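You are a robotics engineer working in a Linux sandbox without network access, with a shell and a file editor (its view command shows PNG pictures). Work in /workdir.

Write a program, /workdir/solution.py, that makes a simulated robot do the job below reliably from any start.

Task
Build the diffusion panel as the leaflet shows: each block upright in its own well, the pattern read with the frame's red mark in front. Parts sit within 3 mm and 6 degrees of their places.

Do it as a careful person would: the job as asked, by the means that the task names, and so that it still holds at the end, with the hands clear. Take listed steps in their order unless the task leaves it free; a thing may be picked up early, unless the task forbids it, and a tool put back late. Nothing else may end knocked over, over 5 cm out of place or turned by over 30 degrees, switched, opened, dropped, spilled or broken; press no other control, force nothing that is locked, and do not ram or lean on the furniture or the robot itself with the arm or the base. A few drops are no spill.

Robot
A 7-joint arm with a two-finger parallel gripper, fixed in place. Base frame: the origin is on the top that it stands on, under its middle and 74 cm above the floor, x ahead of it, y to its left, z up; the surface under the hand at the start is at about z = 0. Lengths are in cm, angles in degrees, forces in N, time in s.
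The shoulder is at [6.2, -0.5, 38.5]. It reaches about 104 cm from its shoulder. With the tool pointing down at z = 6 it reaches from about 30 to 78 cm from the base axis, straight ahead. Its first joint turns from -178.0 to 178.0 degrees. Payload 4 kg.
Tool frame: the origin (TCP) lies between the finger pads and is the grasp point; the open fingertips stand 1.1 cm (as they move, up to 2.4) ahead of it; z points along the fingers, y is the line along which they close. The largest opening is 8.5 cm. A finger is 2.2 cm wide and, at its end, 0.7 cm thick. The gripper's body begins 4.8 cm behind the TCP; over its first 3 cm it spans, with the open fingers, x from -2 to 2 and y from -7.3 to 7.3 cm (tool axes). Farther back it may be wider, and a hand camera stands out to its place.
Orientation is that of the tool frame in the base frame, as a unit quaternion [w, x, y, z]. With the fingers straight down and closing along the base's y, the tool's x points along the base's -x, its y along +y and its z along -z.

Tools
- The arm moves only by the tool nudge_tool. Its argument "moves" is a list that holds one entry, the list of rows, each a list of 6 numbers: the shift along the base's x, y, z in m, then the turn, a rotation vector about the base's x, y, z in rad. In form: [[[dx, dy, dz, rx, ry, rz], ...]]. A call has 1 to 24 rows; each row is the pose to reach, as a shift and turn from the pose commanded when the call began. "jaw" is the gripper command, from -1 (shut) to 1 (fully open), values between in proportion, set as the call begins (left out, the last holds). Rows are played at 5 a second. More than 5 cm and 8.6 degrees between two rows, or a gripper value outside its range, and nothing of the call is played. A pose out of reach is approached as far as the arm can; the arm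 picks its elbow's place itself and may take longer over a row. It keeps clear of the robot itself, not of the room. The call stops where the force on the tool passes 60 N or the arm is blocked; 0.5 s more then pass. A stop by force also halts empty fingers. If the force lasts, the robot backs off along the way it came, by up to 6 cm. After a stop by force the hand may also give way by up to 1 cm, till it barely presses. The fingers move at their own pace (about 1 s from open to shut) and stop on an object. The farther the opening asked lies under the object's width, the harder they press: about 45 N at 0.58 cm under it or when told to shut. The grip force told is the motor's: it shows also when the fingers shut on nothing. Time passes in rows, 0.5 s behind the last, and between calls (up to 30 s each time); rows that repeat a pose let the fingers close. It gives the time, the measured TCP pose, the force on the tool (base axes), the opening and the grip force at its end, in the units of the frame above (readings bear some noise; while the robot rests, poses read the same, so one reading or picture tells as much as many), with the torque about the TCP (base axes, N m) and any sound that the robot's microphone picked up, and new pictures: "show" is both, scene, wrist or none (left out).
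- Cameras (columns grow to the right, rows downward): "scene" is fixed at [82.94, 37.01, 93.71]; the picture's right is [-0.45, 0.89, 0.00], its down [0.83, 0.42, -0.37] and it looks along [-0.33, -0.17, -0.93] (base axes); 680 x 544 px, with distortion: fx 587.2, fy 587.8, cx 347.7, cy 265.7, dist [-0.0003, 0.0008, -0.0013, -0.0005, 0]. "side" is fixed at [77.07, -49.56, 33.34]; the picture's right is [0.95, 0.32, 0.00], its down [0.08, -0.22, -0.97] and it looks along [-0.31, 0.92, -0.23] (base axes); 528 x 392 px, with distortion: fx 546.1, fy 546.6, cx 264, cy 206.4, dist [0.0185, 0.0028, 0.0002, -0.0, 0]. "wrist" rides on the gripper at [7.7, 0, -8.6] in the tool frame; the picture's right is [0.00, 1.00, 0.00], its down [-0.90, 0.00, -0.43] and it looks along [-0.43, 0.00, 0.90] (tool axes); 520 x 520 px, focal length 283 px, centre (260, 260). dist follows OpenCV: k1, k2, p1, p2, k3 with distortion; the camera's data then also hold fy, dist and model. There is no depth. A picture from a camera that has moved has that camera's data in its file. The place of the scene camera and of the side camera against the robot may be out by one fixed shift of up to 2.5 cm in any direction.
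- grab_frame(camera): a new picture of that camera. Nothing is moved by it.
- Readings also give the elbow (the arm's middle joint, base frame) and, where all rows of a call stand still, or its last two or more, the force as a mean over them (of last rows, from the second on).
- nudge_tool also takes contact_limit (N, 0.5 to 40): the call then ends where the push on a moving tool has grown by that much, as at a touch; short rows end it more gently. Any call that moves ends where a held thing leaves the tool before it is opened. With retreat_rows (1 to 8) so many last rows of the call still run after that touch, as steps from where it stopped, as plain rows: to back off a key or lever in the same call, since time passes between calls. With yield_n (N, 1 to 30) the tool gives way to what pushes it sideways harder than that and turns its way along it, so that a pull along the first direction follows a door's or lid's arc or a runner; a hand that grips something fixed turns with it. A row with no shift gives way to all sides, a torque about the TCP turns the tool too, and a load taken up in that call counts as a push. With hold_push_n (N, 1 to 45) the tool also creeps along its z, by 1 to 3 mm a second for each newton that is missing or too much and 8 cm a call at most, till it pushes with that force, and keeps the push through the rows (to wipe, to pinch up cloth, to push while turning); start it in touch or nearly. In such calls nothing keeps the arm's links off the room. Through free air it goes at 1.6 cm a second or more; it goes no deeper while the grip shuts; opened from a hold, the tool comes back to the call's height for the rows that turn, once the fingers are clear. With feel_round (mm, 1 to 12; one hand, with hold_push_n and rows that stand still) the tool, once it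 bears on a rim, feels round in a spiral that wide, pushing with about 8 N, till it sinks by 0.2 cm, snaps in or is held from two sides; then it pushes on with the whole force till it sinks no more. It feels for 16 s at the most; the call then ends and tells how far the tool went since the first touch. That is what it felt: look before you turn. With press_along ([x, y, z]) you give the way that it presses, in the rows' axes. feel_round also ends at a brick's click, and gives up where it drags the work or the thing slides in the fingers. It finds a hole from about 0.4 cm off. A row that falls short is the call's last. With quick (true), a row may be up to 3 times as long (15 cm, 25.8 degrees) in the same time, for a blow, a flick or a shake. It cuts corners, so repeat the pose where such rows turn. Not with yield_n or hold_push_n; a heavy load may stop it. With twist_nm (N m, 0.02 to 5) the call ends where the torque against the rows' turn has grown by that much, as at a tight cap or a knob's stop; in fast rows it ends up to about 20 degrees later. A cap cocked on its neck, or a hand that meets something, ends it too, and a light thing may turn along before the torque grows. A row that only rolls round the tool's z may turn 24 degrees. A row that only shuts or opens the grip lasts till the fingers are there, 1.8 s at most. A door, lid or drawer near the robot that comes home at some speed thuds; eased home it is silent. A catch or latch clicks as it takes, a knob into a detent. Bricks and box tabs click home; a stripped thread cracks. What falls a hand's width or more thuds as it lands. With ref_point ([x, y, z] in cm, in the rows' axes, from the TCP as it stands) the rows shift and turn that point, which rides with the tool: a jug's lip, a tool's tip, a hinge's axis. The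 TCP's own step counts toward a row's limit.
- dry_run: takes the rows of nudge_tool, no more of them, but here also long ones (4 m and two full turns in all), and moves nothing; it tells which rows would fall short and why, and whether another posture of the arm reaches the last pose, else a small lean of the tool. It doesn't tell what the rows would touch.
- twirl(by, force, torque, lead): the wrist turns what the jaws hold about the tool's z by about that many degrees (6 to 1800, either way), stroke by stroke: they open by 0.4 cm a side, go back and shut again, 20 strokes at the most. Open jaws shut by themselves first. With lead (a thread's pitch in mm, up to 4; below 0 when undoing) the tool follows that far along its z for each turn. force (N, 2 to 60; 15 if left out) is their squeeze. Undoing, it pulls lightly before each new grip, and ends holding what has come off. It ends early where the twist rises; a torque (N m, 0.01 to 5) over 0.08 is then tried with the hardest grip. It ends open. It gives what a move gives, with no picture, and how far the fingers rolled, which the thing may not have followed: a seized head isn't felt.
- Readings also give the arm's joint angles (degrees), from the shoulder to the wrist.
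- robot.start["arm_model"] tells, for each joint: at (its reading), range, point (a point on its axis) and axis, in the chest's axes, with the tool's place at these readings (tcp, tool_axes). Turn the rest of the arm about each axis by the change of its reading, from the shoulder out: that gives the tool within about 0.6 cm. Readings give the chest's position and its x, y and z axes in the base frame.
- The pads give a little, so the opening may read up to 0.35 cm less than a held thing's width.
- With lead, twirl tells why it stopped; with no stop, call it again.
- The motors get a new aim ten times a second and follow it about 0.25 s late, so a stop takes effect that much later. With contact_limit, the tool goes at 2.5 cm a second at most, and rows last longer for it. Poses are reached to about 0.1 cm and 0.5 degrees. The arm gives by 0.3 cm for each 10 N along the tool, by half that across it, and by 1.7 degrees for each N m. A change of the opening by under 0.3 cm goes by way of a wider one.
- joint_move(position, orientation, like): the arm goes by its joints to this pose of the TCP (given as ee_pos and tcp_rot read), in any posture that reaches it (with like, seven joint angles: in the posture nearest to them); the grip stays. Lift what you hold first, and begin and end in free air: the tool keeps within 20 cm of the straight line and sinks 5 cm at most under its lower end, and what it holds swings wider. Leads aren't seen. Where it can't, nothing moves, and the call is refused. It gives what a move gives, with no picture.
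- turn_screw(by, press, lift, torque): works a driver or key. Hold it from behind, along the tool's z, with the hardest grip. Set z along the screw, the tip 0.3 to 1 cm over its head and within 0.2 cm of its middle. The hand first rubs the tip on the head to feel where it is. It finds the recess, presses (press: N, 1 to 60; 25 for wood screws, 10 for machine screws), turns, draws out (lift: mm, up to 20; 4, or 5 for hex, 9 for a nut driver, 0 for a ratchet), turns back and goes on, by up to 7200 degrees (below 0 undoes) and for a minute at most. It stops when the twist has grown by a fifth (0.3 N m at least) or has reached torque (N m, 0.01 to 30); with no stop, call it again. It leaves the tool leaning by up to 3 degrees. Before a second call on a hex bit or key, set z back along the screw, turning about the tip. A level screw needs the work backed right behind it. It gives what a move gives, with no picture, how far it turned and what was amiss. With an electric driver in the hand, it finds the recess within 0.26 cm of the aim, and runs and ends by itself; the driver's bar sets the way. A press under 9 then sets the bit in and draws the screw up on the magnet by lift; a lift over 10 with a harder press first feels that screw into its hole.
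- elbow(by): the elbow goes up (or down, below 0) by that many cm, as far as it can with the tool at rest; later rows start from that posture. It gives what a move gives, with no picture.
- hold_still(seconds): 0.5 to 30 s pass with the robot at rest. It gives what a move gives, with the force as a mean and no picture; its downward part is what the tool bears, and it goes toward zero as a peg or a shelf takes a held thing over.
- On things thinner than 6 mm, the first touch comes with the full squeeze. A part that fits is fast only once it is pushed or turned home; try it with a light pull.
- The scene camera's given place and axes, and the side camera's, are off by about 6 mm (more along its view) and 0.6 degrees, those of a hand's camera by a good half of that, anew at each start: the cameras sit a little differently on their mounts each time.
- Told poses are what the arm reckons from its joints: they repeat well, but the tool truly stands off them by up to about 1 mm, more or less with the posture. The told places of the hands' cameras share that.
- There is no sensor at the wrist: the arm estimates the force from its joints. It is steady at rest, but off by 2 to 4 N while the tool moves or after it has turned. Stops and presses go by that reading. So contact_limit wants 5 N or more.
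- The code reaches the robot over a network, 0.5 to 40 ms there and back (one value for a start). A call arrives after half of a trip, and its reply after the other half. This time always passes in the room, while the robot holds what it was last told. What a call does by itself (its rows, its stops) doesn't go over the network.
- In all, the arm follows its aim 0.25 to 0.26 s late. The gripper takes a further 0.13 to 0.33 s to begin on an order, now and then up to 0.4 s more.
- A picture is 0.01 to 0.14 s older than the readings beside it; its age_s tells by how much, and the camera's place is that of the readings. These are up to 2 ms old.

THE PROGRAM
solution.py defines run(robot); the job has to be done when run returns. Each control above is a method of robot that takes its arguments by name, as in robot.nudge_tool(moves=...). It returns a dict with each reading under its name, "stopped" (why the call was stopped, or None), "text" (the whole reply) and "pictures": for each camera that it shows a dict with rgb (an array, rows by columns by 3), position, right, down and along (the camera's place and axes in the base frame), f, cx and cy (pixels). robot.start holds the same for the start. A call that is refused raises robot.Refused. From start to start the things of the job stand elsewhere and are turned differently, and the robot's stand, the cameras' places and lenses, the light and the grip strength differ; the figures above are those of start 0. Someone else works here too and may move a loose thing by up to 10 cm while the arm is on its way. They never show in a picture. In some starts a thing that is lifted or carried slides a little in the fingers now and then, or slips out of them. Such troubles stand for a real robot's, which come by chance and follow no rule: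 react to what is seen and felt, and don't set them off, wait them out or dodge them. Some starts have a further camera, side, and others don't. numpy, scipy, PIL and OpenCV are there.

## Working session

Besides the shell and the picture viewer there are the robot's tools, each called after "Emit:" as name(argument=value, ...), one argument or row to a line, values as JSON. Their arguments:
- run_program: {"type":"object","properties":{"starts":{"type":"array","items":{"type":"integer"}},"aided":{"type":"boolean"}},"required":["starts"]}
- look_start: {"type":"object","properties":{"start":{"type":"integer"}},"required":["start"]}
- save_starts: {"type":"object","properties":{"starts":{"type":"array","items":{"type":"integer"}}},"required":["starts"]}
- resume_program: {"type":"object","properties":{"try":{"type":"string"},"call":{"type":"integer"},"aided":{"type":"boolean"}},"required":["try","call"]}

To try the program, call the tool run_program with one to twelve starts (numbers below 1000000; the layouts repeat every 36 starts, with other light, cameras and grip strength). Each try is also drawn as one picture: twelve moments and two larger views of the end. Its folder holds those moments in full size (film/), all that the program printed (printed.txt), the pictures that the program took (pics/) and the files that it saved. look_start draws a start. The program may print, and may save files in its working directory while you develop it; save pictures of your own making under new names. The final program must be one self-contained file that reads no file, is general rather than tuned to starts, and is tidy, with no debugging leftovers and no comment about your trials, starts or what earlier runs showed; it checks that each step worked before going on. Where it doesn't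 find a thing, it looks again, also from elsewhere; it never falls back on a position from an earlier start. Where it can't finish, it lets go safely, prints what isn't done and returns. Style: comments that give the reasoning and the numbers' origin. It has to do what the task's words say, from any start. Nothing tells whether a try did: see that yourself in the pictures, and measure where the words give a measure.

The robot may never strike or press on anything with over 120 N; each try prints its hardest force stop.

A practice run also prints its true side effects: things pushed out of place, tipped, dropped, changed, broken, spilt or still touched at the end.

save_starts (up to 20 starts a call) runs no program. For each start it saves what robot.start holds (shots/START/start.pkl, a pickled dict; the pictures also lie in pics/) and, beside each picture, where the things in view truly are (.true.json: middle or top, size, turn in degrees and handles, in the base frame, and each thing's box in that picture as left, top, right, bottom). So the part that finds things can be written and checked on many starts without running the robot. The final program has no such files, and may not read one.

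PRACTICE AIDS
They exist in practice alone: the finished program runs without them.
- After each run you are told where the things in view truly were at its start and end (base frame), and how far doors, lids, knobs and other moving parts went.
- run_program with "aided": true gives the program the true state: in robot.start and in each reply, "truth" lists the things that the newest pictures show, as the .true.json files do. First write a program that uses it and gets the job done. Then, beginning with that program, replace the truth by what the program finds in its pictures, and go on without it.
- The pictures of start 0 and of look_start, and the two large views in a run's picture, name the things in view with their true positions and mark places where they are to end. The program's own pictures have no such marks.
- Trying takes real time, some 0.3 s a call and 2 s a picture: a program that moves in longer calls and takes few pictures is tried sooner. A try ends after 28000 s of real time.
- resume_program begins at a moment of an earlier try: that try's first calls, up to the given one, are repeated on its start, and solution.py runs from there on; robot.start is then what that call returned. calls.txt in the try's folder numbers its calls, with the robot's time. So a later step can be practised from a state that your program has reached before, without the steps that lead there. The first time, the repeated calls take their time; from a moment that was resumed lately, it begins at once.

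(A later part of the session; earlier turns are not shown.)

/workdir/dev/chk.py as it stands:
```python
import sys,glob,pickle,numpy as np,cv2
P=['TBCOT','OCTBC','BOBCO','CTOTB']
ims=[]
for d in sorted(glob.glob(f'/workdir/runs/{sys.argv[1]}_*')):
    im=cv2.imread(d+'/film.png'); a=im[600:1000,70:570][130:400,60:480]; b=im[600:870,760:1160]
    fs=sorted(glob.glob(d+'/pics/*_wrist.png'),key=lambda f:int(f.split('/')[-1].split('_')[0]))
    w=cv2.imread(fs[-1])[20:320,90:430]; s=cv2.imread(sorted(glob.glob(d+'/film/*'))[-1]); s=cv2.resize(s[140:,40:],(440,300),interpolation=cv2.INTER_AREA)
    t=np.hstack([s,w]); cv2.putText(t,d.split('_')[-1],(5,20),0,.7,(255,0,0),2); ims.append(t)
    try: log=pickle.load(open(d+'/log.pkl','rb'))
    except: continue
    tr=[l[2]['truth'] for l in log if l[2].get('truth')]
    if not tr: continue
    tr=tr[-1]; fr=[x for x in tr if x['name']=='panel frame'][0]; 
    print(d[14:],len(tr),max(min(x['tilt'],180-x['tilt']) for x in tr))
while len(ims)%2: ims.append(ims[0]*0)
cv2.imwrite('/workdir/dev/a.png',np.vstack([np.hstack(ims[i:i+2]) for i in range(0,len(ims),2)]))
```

```bash
cd /workdir; cat src/p5_job.py
```

```text
# -------------------------------------------------------------------------------------- the job

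HIGH = 33.0                 # a height of the TCP at which the hand clears even an upright A3 sheet
BERTH = 2.0                 # what the hand and its load keep from everything as they travel
TOUCH = 7.0                 # N; the arm's sense of force is off by up to 4 N as it moves
OVER_RIM = 0.35             # how far over its well a block is lined up
FEEL = 0.4                  # how wide to feel for a well; the neighbours stand 0.5 off
FOOT_SHADE = 0.03           # the shade under a block's rounded foot makes it look so much farther off
MOST_MOVES = 70             # twenty blocks, and plenty for mishaps


class Job:
    def __init__(self, robot):
        self.arm, self.bench = Arm(robot), Bench()
        self.mount, self.cast = np.zeros(6), (0.0, 0.0)
        self.grip = None        # the held block, in the tool frame
        self.attempt = None     # the tool's pose that the present step is after
        self.doubts = Counter()     # by a block's tag: how often it has seemed gone since it was last held

    # Moving about

    def held(self):
        return self.grip and self.grip.carried(*self.arm.pose)

    def body(self, opening=None):
        """Points over the hand and its load, with the fingers as they are and as they will be."""
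        parts = [hand_skin(round(min(w, FULLY_OPEN), 1)) for w in (self.arm.opening, opening) if w is not None]
        return np.vstack(parts + ([self.grip.skin(0.9)] if self.grip else []))

    def is_free(self, body, pose, berth=BERTH):
        """An empty hand also stays above the tallest block, wherever someone may have put it."""
        points = posed(body, pose)
        if self.bench.leaflet is None:
            return pose[0][2] > HIGH - 3
        lowest = self.bench.frame.mat_z + (FRAME_SIZE[2] if self.grip else max(LENGTHS)) + berth / 2
        return points[:, 2].min() > lowest and clearance(points, self.bench.obstacles(), berth) >= berth

    def clear_above(self, pose, opening=None, berth=BERTH):
        body = self.body(opening)
        for height in np.arange(0, 40, 0.5):
            if self.is_free(body, reachable(raised(pose, height)), berth):
                break
        return reachable(raised(pose, height))

    def travel(self, goal, opening=None, show="wrist"):
        """Up, across at the least height that is safe, and down to the first free pose over the goal."""
        arm, body = self.arm, self.body(opening)
        goal = self.clear_above(goal, opening)
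        step = 2.5 if self.grip else 3.5
        start = self.clear_above(arm.aim, opening)
        for z in np.arange(min(start[0][2], goal[0][2]), 50, 1.5):
            up, over = (reachable(raised(pose, max(z - pose[0][2], 0))) for pose in (start, goal))
            across = [reachable(pose) for pose in arm.line(up, over, step)]
            if all(self.is_free(body, pose, 0.9 * BERTH) for pose in across):
                break
        # The arm rounds corners unless it rests in them; the fingers move only once they are clear.
        rise = arm.line(arm.aim, start, 2.0) + arm.line(start, up, step)
        arrived = np.linalg.norm(up[0] - arm.aim[0]) < 0.3 or arm.follow(rise)
        self.check_load()
        if not self.grip:
            arm.raise_elbow()
        arrived = arrived and arm.follow(across + arm.line(over, goal, step), opening, show)
        self.check_load()
        return arrived

    def travel_to(self, pose, opening=None):
        arrived = self.travel(pose, opening)
        if self.arm.is_flipped() and not (arrived and self.grip):
            self.travel(self.arm.straight_wrist(), show="none")
            self.arm.turn_forearm_back()
            arrived = self.travel(pose, opening)
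        if not arrived:
            raise Trouble(f"the hand didn't get there ({self.arm.stopped or 'out of reach'})", pose[0])

    def check_load(self):
        if self.grip and self.arm.opening < width_in(self.grip) - 0.5:
            block, width = self.held(), width_in(self.grip)
            self.grip = self.attempt = None
            self.arm.set_opening(width)
            raise Trouble(f"the {KINDS[block.kind]} block has left the fingers", block.centre)

    def lower(self, pose):
        """Feel the way to a pose among the blocks."""
        arrived = self.arm.go(pose, 0.5, contact_limit=TOUCH + 1, show="wrist")
        self.check_load()
        if not arrived:
            raise Trouble("the way down wasn't free", pose[0])

    # Looking

    def view(self):
        view = View(self.arm.picture(), self.arm.opening, self.mount, self.cast)
        view.cover(self.bench.things())
        return view

    def view_of(self, target, distance, heading=0.0, pitch=0.0):
        """Look at a place.  It is put 8 degrees off the tool's axis, clear of the fingers in the picture."""
        axes = pointing_down(heading, pitch)
        eye = np.array([*target[:2], TABLE_Z + 3]) - distance * axes @ turn([0, -8 * DEG, 0])[:, 2]
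        self.travel((eye - axes @ CAMERA_AT, axes), None if self.grip else FULLY_OPEN)
        view = self.view()
        if self.grip:
            view.hand.append(Box(self.held().centre, self.held().axes, self.grip.half + 0.3))
        return view

    def views_along(self, area, offset=0.0):
        """Views from a row of places along an area, about 14 cm apart, `offset` from its middle line."""
        span = max(area.half[0] - 7, 14)
        places = [area.world([s, offset, 0]) for s in np.linspace(-span, span, int(span / 7) + 2)]
        places.sort(key=lambda p: (p - area.centre) @ (area.centre - self.arm.pose[0]))
        return [self.view_of(place - [3, 0, 0], 37) for place in places]

    def views_round(self, place):
        """Views of a place from both sides, from before and behind it, and from above."""
        return [self.view_of(place + [0, side, 0], 27, pitch=pitch * DEG)
                for side, pitch in ((-10, 0), (0, -20), (10, 0), (0, 25), (0, 5))]

    def spot_frame(self):
        """A rough place of the frame and its mat, from the scene camera or else from a sweep of the hand's."""
        for azimuth in np.array([0, 40, 80, -40, -80, 0]) * DEG:
            for view in (View(self.arm.picture("scene")), self.view()):
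                frame = find_frame(view)
                if frame:
                    view.cast = colour_cast(view, frame)
                    return frame, find_mat([view], frame)
            self.travel((45 * level(azimuth) + UP * HIGH, pointing_down(azimuth, 15 * DEG)), show="both")
        raise Trouble("the frame is nowhere to be seen")

    def get_bearings(self):
        """Find the frame, the mat and the leaflet, and calibrate the hand camera."""
        bench = self.bench = Bench()
        rough, mat = self.spot_frame()
        views = self.views_along(mat)
        views.sort(key=lambda view: np.linalg.norm(view.eye - rough.centre))
        bench.frame = frame = next(filter(None, map(find_frame, views)), None)
        if frame is None:
            raise Trouble("the hand camera doesn't show the frame")
        self.cast = colour_cast(views[0], frame)
        views = [view.adjusted(self.mount, self.cast) for view in views]
        bench.leaflet = find_leaflet(views, frame)
        if bench.leaflet is None:
            views += [self.view_of(frame.centre, 42, heading * DEG) for heading in (-60, 0, 60)]
            bench.leaflet = find_leaflet(views, frame)
        if bench.leaflet is None:
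            raise Trouble("the leaflet is nowhere to be seen")
        close = [self.view_of(frame.centre, 26, heading * DEG, pitch * DEG)
                 for heading, pitch in ((90, 0), (0, -22), (0, 25), (-80, 0))]
        result = calibrate(views + close, frame)
        if result is None:
            raise Trouble("the views of the frame disagree")
        self.mount, bench.frame = result
        views = [view.adjusted(self.mount, self.cast) for view in views + close]
        bench.leaflet = find_leaflet(views, frame) or bench.leaflet
        for view in views:
            view.cover(bench.things())
        bench.mat = find_mat(views, bench.frame)
        self.read_leaflet()
        self.take_stock(views)

    def read_leaflet(self):
        """Look down on the page from over its foot, where no block hides it, until two readings agree."""
        leaflet, readings = self.bench.leaflet, []
        facing = bearing(leaflet.axes[:, 2])
        for height, along in itertools.product((23, 30), (13, 10, 16, 3, -3, -10, -15)):
            foot = leaflet.world([along, -leaflet.half[1], 0])
            self.travel((foot + 3 * level(facing) + height * UP, pointing_down(facing)))
            reading = read_plan(self.view(), leaflet)
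            if reading and reading in readings:
                self.bench.plan = reading
                return
            readings.append(reading)
        raise Trouble("the leaflet's plan can't be read")

    def missing(self):
        """How many blocks of each kind the plan needs beyond those that are known."""
        known = [box.kind for box in self.bench.things() + [self.grip] if box]
        return [list(self.bench.plan.values()).count(kind) - known.count(kind) for kind in range(len(KINDS))]

    def cover(self, views):
        for view in views:
            view.cover(self.bench.things())

    def search(self, views, least_credit=SURE):
        """Search the views for missing blocks; each that is found explains why parts of others are hidden."""
        bench = self.bench
        for standing in (True, False):
            found = True
            while found and max(self.missing()) > 0:
                self.cover(views)
                found = find_blocks(views, self.missing(), bench.mat, bench.solids(), standing, least_credit)
                for block in found:
                    bench.add(block)

    def take_stock(self, views):
        """Bring what is known in line with these views."""
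        bench = self.bench
        self.cover(views)
        if support(bench.frame, views)[1] > 150:
            bench.frame = follow_frame(views, bench.frame, list(bench.placed.values()), bench.loose)
            self.cover(views)
        for block in list(bench.loose):
            if is_in_view(block, views) and (block in bench.strays() or credit(block, views) < 0.85):
                bench.remove(block)
                belief, block = locate(block, views, bench.solids())
                if belief > 0.72:
                    bench.add(block)
        self.search(views)
        for block in bench.seated():
            if not is_in_view(block, views) or credit(block, views) > SURE:
                continue
            perched = find_perched(block, views)
            if perched:
                bench.remove(block)
                bench.loose.append(perched)
            elif credit(block, views) < 0.3:
                # Deep between tall ones a block is hard to see.  Unless it turns up elsewhere, it is there.
                wanted = [kind == block.kind for kind in range(len(KINDS))]
                for other in find_blocks(views, wanted, bench.mat, bench.solids(), False, SURE):
                    bench.remove(block)
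                    bench.add(other)

    def look_over(self, place):
        """Look round a place; if a block is then missing, over the whole mat, and then along its edges.

        Only when it is nowhere to be seen clearly is a doubtful sighting taken for it.
        """
        mat = self.bench.mat
        rounds = [self.views_round(place)]
        self.take_stock(rounds[0])
        for margin, offset in ((0, 0), (8, -mat.half[1]), (8, mat.half[1])):
            if max(self.missing()) > 0:
                rounds.append(self.views_along(Box(mat.centre, mat.axes, mat.half + margin), offset))
                self.take_stock(rounds[-1])
        for views in rounds:
            self.search(views, BELIEVED)

    def watch(self, view):
        """Notice a loose block that has gone from its place, as it may now stand in the hand's way."""
        for block in self.bench.loose:
            if not self.doubts[block.tag] and is_gone(block, view):
                self.doubts[block.tag] += 1
                raise Trouble(f"one of the {KINDS[block.kind]} blocks has gone from its place", block.centre)

    def confirm(self, block):
        """See that a block is still where it is thought to be, and measure it more closely."""
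        view = self.view()
        play = STANDING if block.stands_on(self.bench.frame.mat_z) else 0.05 * ANYHOW
        fitted = fit(block, [view], play, (6, 3, 2))
        view.cover(self.bench.things(but=block) + [fitted])
        belief, (share, count) = credit(fitted, [view], 1.5), support(fitted, [view], 1.5)
        # A face in deep shade loses its colour; a whole outline is proof enough then.
        if belief is not None and belief < BELIEVED and not (share > 0.85 and count > 35):
            # Several views that have twice found the block unmoved outweigh this single one.
            self.doubts[block.tag] += 1
            if self.doubts[block.tag] <= 2:
                raise Trouble(f"the {KINDS[block.kind]} block isn't where it was", block.centre)
            fitted = block
        self.bench.add(fitted)
        self.watch(view)
        return fitted

    def measure_load(self):
        """Measure the held block and the frame in one picture, so that the camera's errors cancel."""
        bench, view = self.bench, self.view()
        self.check_load()
        block = find_held(view, self.held())
        if block:
            self.grip = block.relative_to(*self.arm.pose)
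        if np.all(np.abs(bench.frame.local(self.held().centre)[:2]) < bench.frame.half[:2]):
            view.cover([self.held()], afresh=False)
            frame = fit(bench.frame, [view], np.array([0.1, 0.1, 0, 0, 0, 0.004]))
            share, count = support(frame, [view])
            if share > 0.5:
                bench.frame = frame
            elif count > 40:
                raise Trouble("the frame isn't where it was", frame.centre)

    # Handling blocks

    def pick(self, move):
        """Come down in stages with a look before each, as the block may be moved at any time."""
        block, pose, grip = move.block, move.pose, move.block.relative_to(*move.pose)
        self.attempt = pose
        self.travel_to(pose, move.opening)
        over_top = block.top() + 0.7 - min(pad.carried(*pose).bottom() for pad in hand_boxes(move.opening)[:2])
        for height in (over_top, 0, 0, 0):
            block = self.confirm(block)
            pose = holding(block, grip)
            if np.linalg.norm(pose[0] - self.arm.pose[0]) < 0.15:
                break
            if not height or self.arm.pose[0][2] > pose[0][2] + height + 1:
                self.lower(raised(pose, height))
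        else:
            raise Trouble(f"the fingers don't line up with the {KINDS[block.kind]} block", block.centre)
        # The pads centre the block and square it up; the rest stays as it was seen.
        grip = grip.at(block.relative_to(*self.arm.pose).centre * [1, 0, 1] + [FOOT_SHADE, 0, 0], grip.axes)
        self.arm.set_opening(0)
        if abs(self.arm.opening - width_in(grip)) > 0.4:
            self.arm.set_opening(move.opening)
            self.bench.remove(block)
            raise Trouble(f"the fingers didn't close on the {KINDS[block.kind]} block", block.centre)
        self.bench.remove(block)
        self.grip, self.attempt, self.doubts[block.tag] = grip, None, 0
        if not block.stands_on(self.bench.frame.mat_z):
            self.draw_out()

    def draw_out(self):
        """A fallen block may lie against others: lift it the way that has the most room."""
        (position, axes), body, solids = self.arm.aim, self.body(), self.bench.solids()

        def room(way):
            gaps = [clearance(posed(body, (position + h * way, axes)), solids, 0.3) for h in (0.7, 1.5, 3, 4.5, 6, 8)]
            return sum(gaps) - 0.3 * np.hypot(*way[:2])

        way = max([UP] + [UP + s * level(k * 45 * DEG) for s in (0.3, 0.7) for k in range(8)], key=room)
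        poses = [reachable((position + h * way, axes)) for h in np.arange(0.5, 12)]
        self.arm.follow(poses[:1 + sum(not self.is_free(body, pose) for pose in poses)])
        self.check_load()

    def seated_pose(self, well):
        return holding(self.bench.frame.seat(well, self.held()), self.grip)

    def line_up(self, well):
        """Bring the held block upright and square to just over its well, and measure it there."""
        for _ in range(4):
            arrived = self.arm.go(raised(self.seated_pose(well), WELL_DEPTH + OVER_RIM), 0.5,
                                  contact_limit=TOUCH + 1, show="wrist")
            self.measure_load()
            # A block that has slid down the pads meets the rim early; any other touch is a surprise.
            if not arrived and self.held().bottom() > self.bench.frame.top() + 0.5:
                raise Trouble("something is in the way over the well", self.held().centre)
            position, axes = raised(self.seated_pose(well), WELL_DEPTH + OVER_RIM)
            if np.linalg.norm(position - self.arm.aim[0]) < 0.25 and angle_between(axes, self.arm.aim[1]) < DEG:
                return

    def is_sunk(self):
        """Whether the foot is seen well below the rim; on it, the rounded edges let it sink 0.2."""
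        self.measure_load()
        return self.bench.frame.top() - self.held().bottom() > 0.6 * WELL_DEPTH

    def insert(self, well):
        """Let the block down into its well; if it lands on the rim, feel for the opening."""
        arm = self.arm
        for _ in range(3):
            self.line_up(well)
            seated = self.seated_pose(well)
            over = raised(seated, WELL_DEPTH + OVER_RIM)
            way = arm.line(arm.aim, over, 0.5) + [over] + arm.line(over, seated, 0.2)
            arrived = arm.follow(way, contact_limit=TOUCH, show="wrist")
            # If only the foot's rounded edge has caught the rim, a slightly firmer push guides it in.
            arrived = arrived or arm.go(seated, 0.2, contact_limit=2 * TOUCH, show="wrist")
            if self.is_sunk():
                return
            if not arrived:
                arm.feel_in(FEEL)
                if self.is_sunk():
                    return
            arm.go(raised(arm.aim, 0.6), 0.5)
        raise Trouble("the block won't go into its well", self.held().centre)

    def set_down(self, goal):
        """Let the held block down on the mat, the last bit slowly and a little past the touch."""
        self.lower(raised(holding(goal.turned_like(self.held()), self.grip), 1.0))
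        self.measure_load()
        pose = holding(goal.turned_like(self.held()), self.grip)
        self.arm.go(raised(pose, 0.6), 0.5)
        self.arm.go(raised(pose, -0.15), 0.2, contact_limit=TOUCH)
        if self.held().bottom() > self.bench.frame.mat_z + 0.5:
            raise Trouble("the block doesn't get down to the mat", goal.centre)

    def deliver(self, goals):
        """Take the held block to the first of these goals that it can reach, let go, and check it."""
        bench, width = self.bench, width_in(self.grip)
        release = bench.plan_release(self.grip, width, goals)
        if release is None:
            raise Trouble("there is nowhere to put the held block", self.held().centre)
        _, goal, self.attempt = release
        self.travel_to(self.attempt)
        self.measure_load()
        if goal.well:
            # The way down between the neighbours has 0.5 cm a side: first get right over the well.
            seated = self.seated_pose(goal.well)
            self.arm.go(raised(seated, self.arm.aim[0][2] - seated[0][2]), 1.0)
            self.insert(goal.well)
            block = bench.frame.seat(goal.well, self.held())
        else:
            self.set_down(goal.block)
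            block = goal.block.at((*self.held().centre[:2], goal.block.centre[2]), goal.block.axes)
        self.grip = self.attempt = None
        self.arm.set_opening(width + RELEASE_GAP)
        bench.loose.append(block)
        self.arm.go(self.clear_above(self.arm.aim), 1.5, show="wrist")
        self.confirm(block)

    def any_goals(self):
        """Where a held block can go if it can't go where it was meant to."""
        yield from self.bench.standing_goals(self.held())
        yield from self.bench.lying_goals(self.held())

    def build(self):
        bench, look_at, checked, goals = self.bench, None, False, []
        if max(self.missing()) > 0:
            look_at = bench.frame.centre
        for _ in range(MOST_MOVES):
            try:
                if look_at is not None:
                    place, look_at = look_at, None
                    self.look_over(place)
                if self.grip:
                    again, goals = bench.well_goals(self.held()) if goals and goals[0].well else [], []
                    self.deliver(itertools.chain(again, self.any_goals()))
                    continue
                move = next(filter(None, bench.possible_moves()), None)
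                if move is None:
                    if checked:
                        return
                    look_at, checked = bench.frame.centre, True
                    continue
                checked, goals = False, [move.goal]
                self.pick(move)
                self.deliver(itertools.chain(goals, self.any_goals()))
                if not move.block.stands_on(bench.frame.mat_z) or bench.strays():   # its neighbours may have shifted
                    look_at = move.block.centre
            except Trouble as trouble:
                print(f"Looking again, as {trouble}.")
                if self.attempt:
                    bench.failures.append(self.attempt)
                look_at = self.arm.pose[0] if trouble.near is None else trouble.near
                self.attempt = None

    def finish(self):
        """Put down what is still held, gently, and take the hand clear."""
        if self.grip:
            self.arm.go(raised(self.arm.pose, TABLE_Z - self.held().bottom()), 0.4, contact_limit=TOUCH)
            self.arm.set_opening(self.arm.opening + RELEASE_GAP)
            self.grip = None
        self.arm.go(reachable(raised(self.arm.pose, max(HIGH - self.arm.pose[0][2], 0))), 2.5)


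def run(robot):
    job = Job(robot)
    try:
        for _ in range(3):
            try:
                job.get_bearings()
                job.build()
                break
            except Trouble as trouble:
                print(f"Starting over, as {trouble}.")
    except Exception as error:      # whatever it is, the hand still has to let go safely
        print(f"Giving up, after {error!r}.")
    job.finish()
    empty = [well for well in Frame.wells if well not in job.bench.placed]
    if empty:
        print(f"Not done: no block in the wells {empty} (row from the back, column from the left).")
    else:
        print("The panel is built.")
```

```bash
cd /workdir; cat src/p3_arm.py; cat dev/wrap.py; cat dev/build.sh
```

```text
# ------------------------------------------------------------------------------------------ arm

SHOULDER_AT = np.array([6.0, 0.0, 38.5])
HAND_LENGTH = 31.0          # from the wrist's joint to the TCP
ARM_BENT, ARM_STRETCHED = 26.5, 71.5    # from the shoulder to the wrist's joint, each 2 cm within its limit
STRAIGHT_WRIST = (20, 0, 125, 0, 0, 0)  # joints 2 to 7 in degrees: elbow up, the hand high over the work
FULLY_OPEN = 8.5
ROWS_PER_CALL, ROW_TURN = 24, 7.5 * DEG


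def posed(points, pose):
    return points @ pose[1].T + pose[0]


def holding(block, grip):
    """The tool's pose when a block that sits in it as `grip` is at this place."""
    axes = block.axes @ grip.axes.T
    return block.centre - axes @ grip.centre, axes


def raised(pose, height):
    """The pose so much higher.  The way runs along the pads, so they don't rub on a leaning block."""
    position, axes = pose
    way = UP - axes[:, 1] * axes[2, 1]
    return position + way * height / way[2], axes


def arm_span(pose):
    return pose[0] - HAND_LENGTH * pose[1][:, 2] - SHOULDER_AT


def attitude(pose):
    """The tool's swing away from straight down, as a rotation vector, and its heading."""
    swing = unit(np.cross(pose[1][:, 2], UP)) * tilt(pose[1])
    return swing, bearing(turn(-swing) @ pose[1][:, 0])


def roll(pose):
    """The last joint's angle, roughly: the heading against the arm's own direction."""
    return wrap(attitude(pose)[1] - bearing(arm_span(pose)))


def in_reach(pose):
    """The last joint goes to 175 degrees, and a leaning tool uses some of that up."""
    return (ARM_BENT < np.linalg.norm(arm_span(pose)) < ARM_STRETCHED
            and abs(roll(pose)) + tilt(pose[1]) < 160 * DEG)


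def reachable(pose):
    """The pose, moved level towards the robot or away from it as far as it takes to reach it."""
    span = arm_span(pose)
    out = np.hypot(*span[:2])
    # Right over the shoulder the first joint would have to whirl, so the wrist keeps 15 cm from there.
    least, most = np.sqrt(np.maximum(np.square([ARM_BENT, ARM_STRETCHED]) - span[2] ** 2, 15 ** 2))
    return pose[0] + level(bearing(span)) * (np.clip(out, least, most) - out), pose[1]


class Arm:
    """`pose` is where the tool is measured to be, `aim` where it was told to be; rows start from that."""

    def __init__(self, robot):
        self.robot = robot
        self.read(robot.start)
        self.aim = self.pose

    def read(self, reply):
        self.pictures = reply.get("pictures") or {}
        self.opening, self.stopped = reply["width"], reply["stopped"]
        self.joints, self.elbow = np.array(reply["joint angles"]) * DEG, np.array(reply["elbow"])
        if "wrist" in self.pictures:
            self.pose = tool_pose(self.pictures["wrist"])
        else:
            self.pose = np.array(reply["ee_pos"]), Rotation.from_quat(np.roll(reply["tcp_rot"], -1)).as_matrix()

    def order(self, control, **arguments):
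        try:
            self.read(control(**arguments))
        except self.robot.Refused as refusal:
            raise Trouble(f"the robot refused a move ({refusal})") from refusal

    def line(self, start, goal, step):
        """Poses from start to goal.  The hand turns the way round that its last joint allows."""
        (swing_a, heading_a), (swing_b, heading_b) = attitude(start), attitude(goal)
        joint_turn = roll(goal) - self.joints[6]
        spin = wrap(heading_b - heading_a)
        if abs(spin) > 10 * DEG:
            spin = joint_turn + wrap(spin - joint_turn)
        count = int(max(np.linalg.norm(goal[0] - start[0]) / step,
                        (abs(spin) + np.linalg.norm(swing_b - swing_a)) / ROW_TURN)) + 1
        return [(start[0] + s * (goal[0] - start[0]),
                 turn(swing_a + s * (swing_b - swing_a)) @ pointing_down(heading_a + s * spin))
                for s in np.arange(1, count + 1) / count]

    def follow(self, poses, opening=None, show="none", **limits):
        """Go through the poses, and tell whether the tool got to the last."""
        poses = list(poses) + [poses[-1]]       # a row of rest, as pictures are older than readings
        if opening is not None:
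            limits["jaw"] = 2 * min(opening, FULLY_OPEN) / FULLY_OPEN - 1
        while poses:
            part, poses = poses[:ROWS_PER_CALL], poses[ROWS_PER_CALL:]
            position, axes = self.aim
            rows = [np.r_[(p - position) / 100, turn_vector(a @ axes.T)].tolist() for p, a in part]
            self.order(self.robot.nudge_tool, moves=[rows], show="none" if poses else show, **limits)
            if not self.track_aim(part[-1]):
                return False
        return True

    def track_aim(self, goal):
        """Work out the aim after a call, and tell whether it is the goal."""
        position, axes = goal
        if self.stopped:        # the aim stays on its line, as far as the tool got
            way = unit(goal[0] - self.aim[0])
            position = position + way * ((self.pose[0] - position) @ way)
        shift, rotation = self.pose[0] - position, turn_vector(self.pose[1] @ axes.T)
        on_course = np.linalg.norm(shift) < 0.5 and np.linalg.norm(rotation) < 2 * DEG
        # The tool settles anywhere within 0.5 mm of its aim, so readings only correct that by degrees,
        # unless a long, free move ends farther off: a press or a stop has then shifted the aim.
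        shifted = np.linalg.norm(shift) > 0.12 and np.linalg.norm(goal[0] - self.aim[0]) > 1.6 and not self.stopped
        trust = 1 if shifted or not on_course else 0.25 if "wrist" in self.pictures and not self.stopped else 0
        self.aim = position + trust * shift, turn(turn_vector(turn(trust * rotation) @ axes))
        return on_course and not self.stopped

    def go(self, goal, step, **options):
        return self.follow(self.line(self.aim, goal, step), **options)

    def feel_in(self, width):
        """Press the held block lightly on a rim and feel round, so many cm wide, until it sinks."""
        self.order(self.robot.nudge_tool, moves=[[[0.0] * 6] * 3], hold_push_n=8, feel_round=10 * width,
                   press_along=[0, 0, -1])
        self.aim = self.pose

    def raise_elbow(self):
        """Passing through a straight wrist swings the elbow out; the reach is reckoned with it up."""
        outward = level(bearing(arm_span(self.pose)))
        if abs(np.cross(outward, self.elbow - SHOULDER_AT)[2]) > 12:
            self.order(self.robot.elbow, by=30)
            self.track_aim(self.aim)

    def is_flipped(self):
        """Leaning the hand far out can turn the forearm over, which shifts the last joint's range."""
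        return abs(self.joints[4]) > 85 * DEG and self.joints[5] < 0

    def straight_wrist(self):
        """The pose, in the arm's present direction, that STRAIGHT_WRIST's joint angles give."""
        azimuth = bearing(arm_span(self.pose))
        return SHOULDER_AT + 50 * level(azimuth) - 11.5 * UP, pointing_down(azimuth, 35 * DEG)

    def turn_forearm_back(self):
        """With the wrist straight, the forearm turns back while the tool stays about where it is."""
        position, axes = goal = self.straight_wrist()
        self.raise_elbow()
        self.order(self.robot.joint_move, position=position.tolist(),
                   orientation=np.roll(Rotation.from_matrix(axes).as_quat(), 1).tolist(),
                   like=[float(bearing(arm_span(goal)) / DEG), *STRAIGHT_WRIST])
        self.track_aim(goal)

    def set_opening(self, opening):
        """The fingers begin up to 0.7 s late, so opening is waited for; shutting waits by itself."""
        self.follow([self.aim], opening)
        for _ in range(3):
            if self.opening > opening - 0.3:
                break
            self.follow([self.aim])

    def picture(self, camera="wrist"):
        """The picture that came with the last move, if the tool was then at rest; else a new one."""
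        if self.stopped or camera not in self.pictures:
            self.follow([self.aim], show="wrist" if camera == "wrist" else "both")
        return self.pictures.pop(camera, None) or self.robot.grab_frame(camera=camera)["pictures"][camera]


# ---- dev logging
STRESS=0
import sys as _sys, pickle as _pk, traceback as _tb, time as _time, builtins as _bi
_run=run
def run(robot):
    log=[]; LF=open('log.txt','w'); np.set_printoptions(suppress=True,linewidth=200,precision=2)
    def L(*a): _bi.print(f'[{len(log)-1} t={log[-1][2].get("time_s")}]',*a,file=LF,flush=True)
    def strip(r):
        r=dict(r); r['pictures']={k:{a:b for a,b in p.items() if a!='rgb'} for k,p in (r.get('pictures') or {}).items()}; return r
    class Proxy:
        Refused=robot.Refused
        start={k:v for k,v in robot.start.items() if k!='truth'}
        def __getattr__(s,n):
            def call(**kw):
                if len(log)>(900 if STRESS else 600): raise SystemExit('dev abort')
                if n=='elbow' or 'feel_round' in kw: L('SPECIAL',n,'feel' if 'feel_round' in kw else '')
                r=getattr(robot,n)(**kw); log.append((n,kw,strip(r)))
                if r.get('stopped') or 'out of reach' in r['text']: L('STOP',r.get('stopped'),r.get('force'),r.get('ee_pos'),r.get('joint angles'))
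                if r.get('sound'): L('SOUND',r['sound'])
                return {k:v for k,v in r.items() if k!='truth'}
            return call
    log.append(('start',{},strip(robot.start)))
    said=[]
    def pr(*a):
        L('PRINT',*a); said.append(a)
        if a[0].startswith('Giving'): L(_tb.format_exc())
        if STRESS and 'has left' in a[0]: return said.pop()
        if len(said)<9 or not a[0].startswith('Look'): _bi.print(f'[{len(log)-1}]',a[0].replace('Looking again, as ','')[:70] if a[0].startswith('Look') else a[0])
    globals()['print']=pr
    def B(b): return b and f'{"CTOB"[b.kind]}{b.centre} lean {b.lean/DEG:.0f}'
    def hook(name,before=None,after=None):
        f=getattr(Job,name)
        def g(s,*a,**k):
            if before: L(name,*before(s,*a,**k))
            r=f(s,*a,**k)
            if after: L(name+' done',*after(s,r,*a,**k))
            return r
        setattr(Job,name,g)
    hook('pick',lambda s,m:(B(m.block),f'cost {m.cost:.1f} tilt {tilt(m.pose[1])/DEG:.0f} head {attitude(m.pose)[1]/DEG:.0f} open',m.opening,m.block.relative_to(*m.pose).centre,m.goal.well or B(m.goal.block)),lambda s,r,m:(s.grip.centre,s.arm.opening))
    hook('measure_load',None,lambda s,r:(s.grip.centre,f'lean {s.held().lean/DEG:.1f} foot',s.held().bottom().round(2),(s.bench.frame.local(s.held().centre)[:2]+[2.05,0])%4.1-2.05,'frame',s.bench.frame.centre))
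    hook('line_up',lambda s,w:(w,)); hook('insert',lambda s,w:(w,))
    hook('take_stock',None,lambda s,r,v:('missing',s.missing(),'placed',len(s.bench.placed),'strays',[B(b) for b in s.bench.strays()]))
    if STRESS:
        rng=np.random.default_rng(int(robot.start['pictures']['wrist']['rgb'].sum())); f0=Arm.follow; left=[6]
        def follow(s,poses,opening=None,show='none',**lim):
            poses=list(poses); job=_sys._getframe(1).f_locals.get('self')
            if _sys._getframe(1).f_code.co_name=='travel' and job.grip and show=='wrist' and len(poses)>5 and left[0] and rng.random()<STRESS:
                left[0]-=1; k=rng.integers(1,max(2,min(len(poses)-1,10))); w=s.opening
                if f0(s,poses[:k]):
                    f0(s,poses[k:k+4],w+0.7); f0(s,[s.aim],0); L('DROP',s.pose[0]); s.stopped='dropped'
                return False
            return f0(s,poses,opening,show,**lim)
        Arm.follow=follow
    try: _run(Proxy())
    except BaseException: pr(_tb.format_exc()[-300:])
    finally: _pk.dump(log,open('log.pkl','wb'))
    _bi.print('retries',(lambda t:(t.count('line_up')-t.count('insert'),'feel',t.count('nudge_tool feel'),'elbow',t.count('SPECIAL elbow'),'drops',t.count('DROP'),'calls',len(log)))(open('log.txt').read()),'cpu',round(_time.process_time()))
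cd /workdir; python3 - "$1" <<'P'
import glob,sys
parts=[open(f).read().strip('\n') for f in sorted(glob.glob('src/p*.py'))]
s='\n\n\n'.join(parts)+'\n'
if sys.argv[1]=='dev': s+=open('dev/wrap.py').read()
if sys.argv[1]=='stress': s+=open('dev/wrap.py').read().replace('STRESS=0','STRESS=0.2')
open('solution.py','w').write(s)
P
python3 -c "import solution"; rm -rf __pycache__
```

```bash
cd /workdir; cat runs/018_start33/printed.txt | head -40 | cut -c1-200; ls runs/018_start33; wc -l runs/018_start33/log.txt; grep -v "^ *[0-9]* nudge" runs/018_start33/log.txt | head -20 | cut -c1-220; python3 dev/chk.py 018
```

```text
[900] , line 1022, in order
    self.read(control(**arguments))
              ~~~~~~~^^^^^^^^^^^^^
  File "solution.py", line 1776, in call
    if len(log)>(900 if STRESS else 600): raise SystemExit('dev abort')
                                          ^^^^^^^^^^^^^^^^^^^^^^^^^^^^^
SystemExit: dev abort

retries (0, 'feel', 0, 'elbow', 21, 'drops', 6, 'calls', 901) cpu 644
calls.txt
film
film.png
log.pkl
log.txt
pics
printed.txt
solution.py
388 runs/018_start33/log.txt
[11 t=29.9] SPECIAL elbow 
[12 t=33.5] STOP None [-2.2, -0.2, -1.8] [47.48, 25.3, 20.12] [44.7, 37.8, 21.1, 95.8, -16.9, 49.6, -96.8]
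[14 t=39.1] take_stock done missing [0, 0, 0, 0] placed 0 strays []
[14 t=39.1] pick C[60.61  3.83  2.4 ] lean 0 cost 1.3 tilt 0 head -3 open 5.2 [0.   0.   2.22] (0, 2)
[18 t=60.7] pick done [0.07 0.   2.19] 3.6
[20 t=65.2] measure_load done [-0.07 -0.01  2.68] lean 0.2 foot 4.93 [0.02 0.14] frame [48.   21.78  2.15]
[21 t=66.2] insert (0, 2)
[21 t=66.2] line_up (0, 2)
[22 t=67.5] measure_load done [-0.07 -0.01  2.69] lean 0.2 foot 3.73 [-0.01 -0.02] frame [47.99 21.82  2.15]
[23 t=69.8] STOP stopped in row 8: the force on the tool changed by as much as was asked; the commanded pose now lies on the row's line, as far along as the tool got [-0.1, -0.6, -0.9] [41.88, 21.81, 7.32] [31.9, 46.3, 1
[24 t=71.3] measure_load done [-0.07 -0.    2.65] lean 0.1 foot 2.46 [0.02 0.03] frame [48.01 21.82  2.15]
[26 t=74.5] pick C[60.64 -3.16  2.4 ] lean 0 cost 1.3 tilt 0 head -4 open 5.2 [0.   0.   2.22] (1, 1)
[30 t=85.1] pick done [0.06 0.   2.23] 3.6
[32 t=90.1] measure_load done [ 0.06 -0.06  2.14] lean 0.3 foot 7.54 [ 0.1  -0.01] frame [48.02 21.79  2.15]
[33 t=91.2] insert (1, 1)
[33 t=91.2] line_up (1, 1)
[34 t=93.5] measure_load done [ 0.06 -0.05  2.15] lean 0.3 foot 3.7 [-0.01  0.  ] frame [48.02 21.82  2.15]
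[35 t=96.2] measure_load done [ 0.06 -0.05  2.21] lean 0.3 foot 2.43 [ 0.01 -0.03] frame [48.04 21.8   2.15]
[37 t=99.8] pick C[60.44 39.86  2.4 ] lean 0 cost 1.4 tilt 0 head 2 open 5.2 [-0.   -0.    2.22] (1, 4)
[41 t=110.0] pick done [0.02 0.   2.23] 3.6
018_start33 16 90
018_start37 16 0
018_start38 16 0
018_start43 16 0
018_start48 16 0
018_start51 16 0
018_start53 16 0
018_start61 16 0
```

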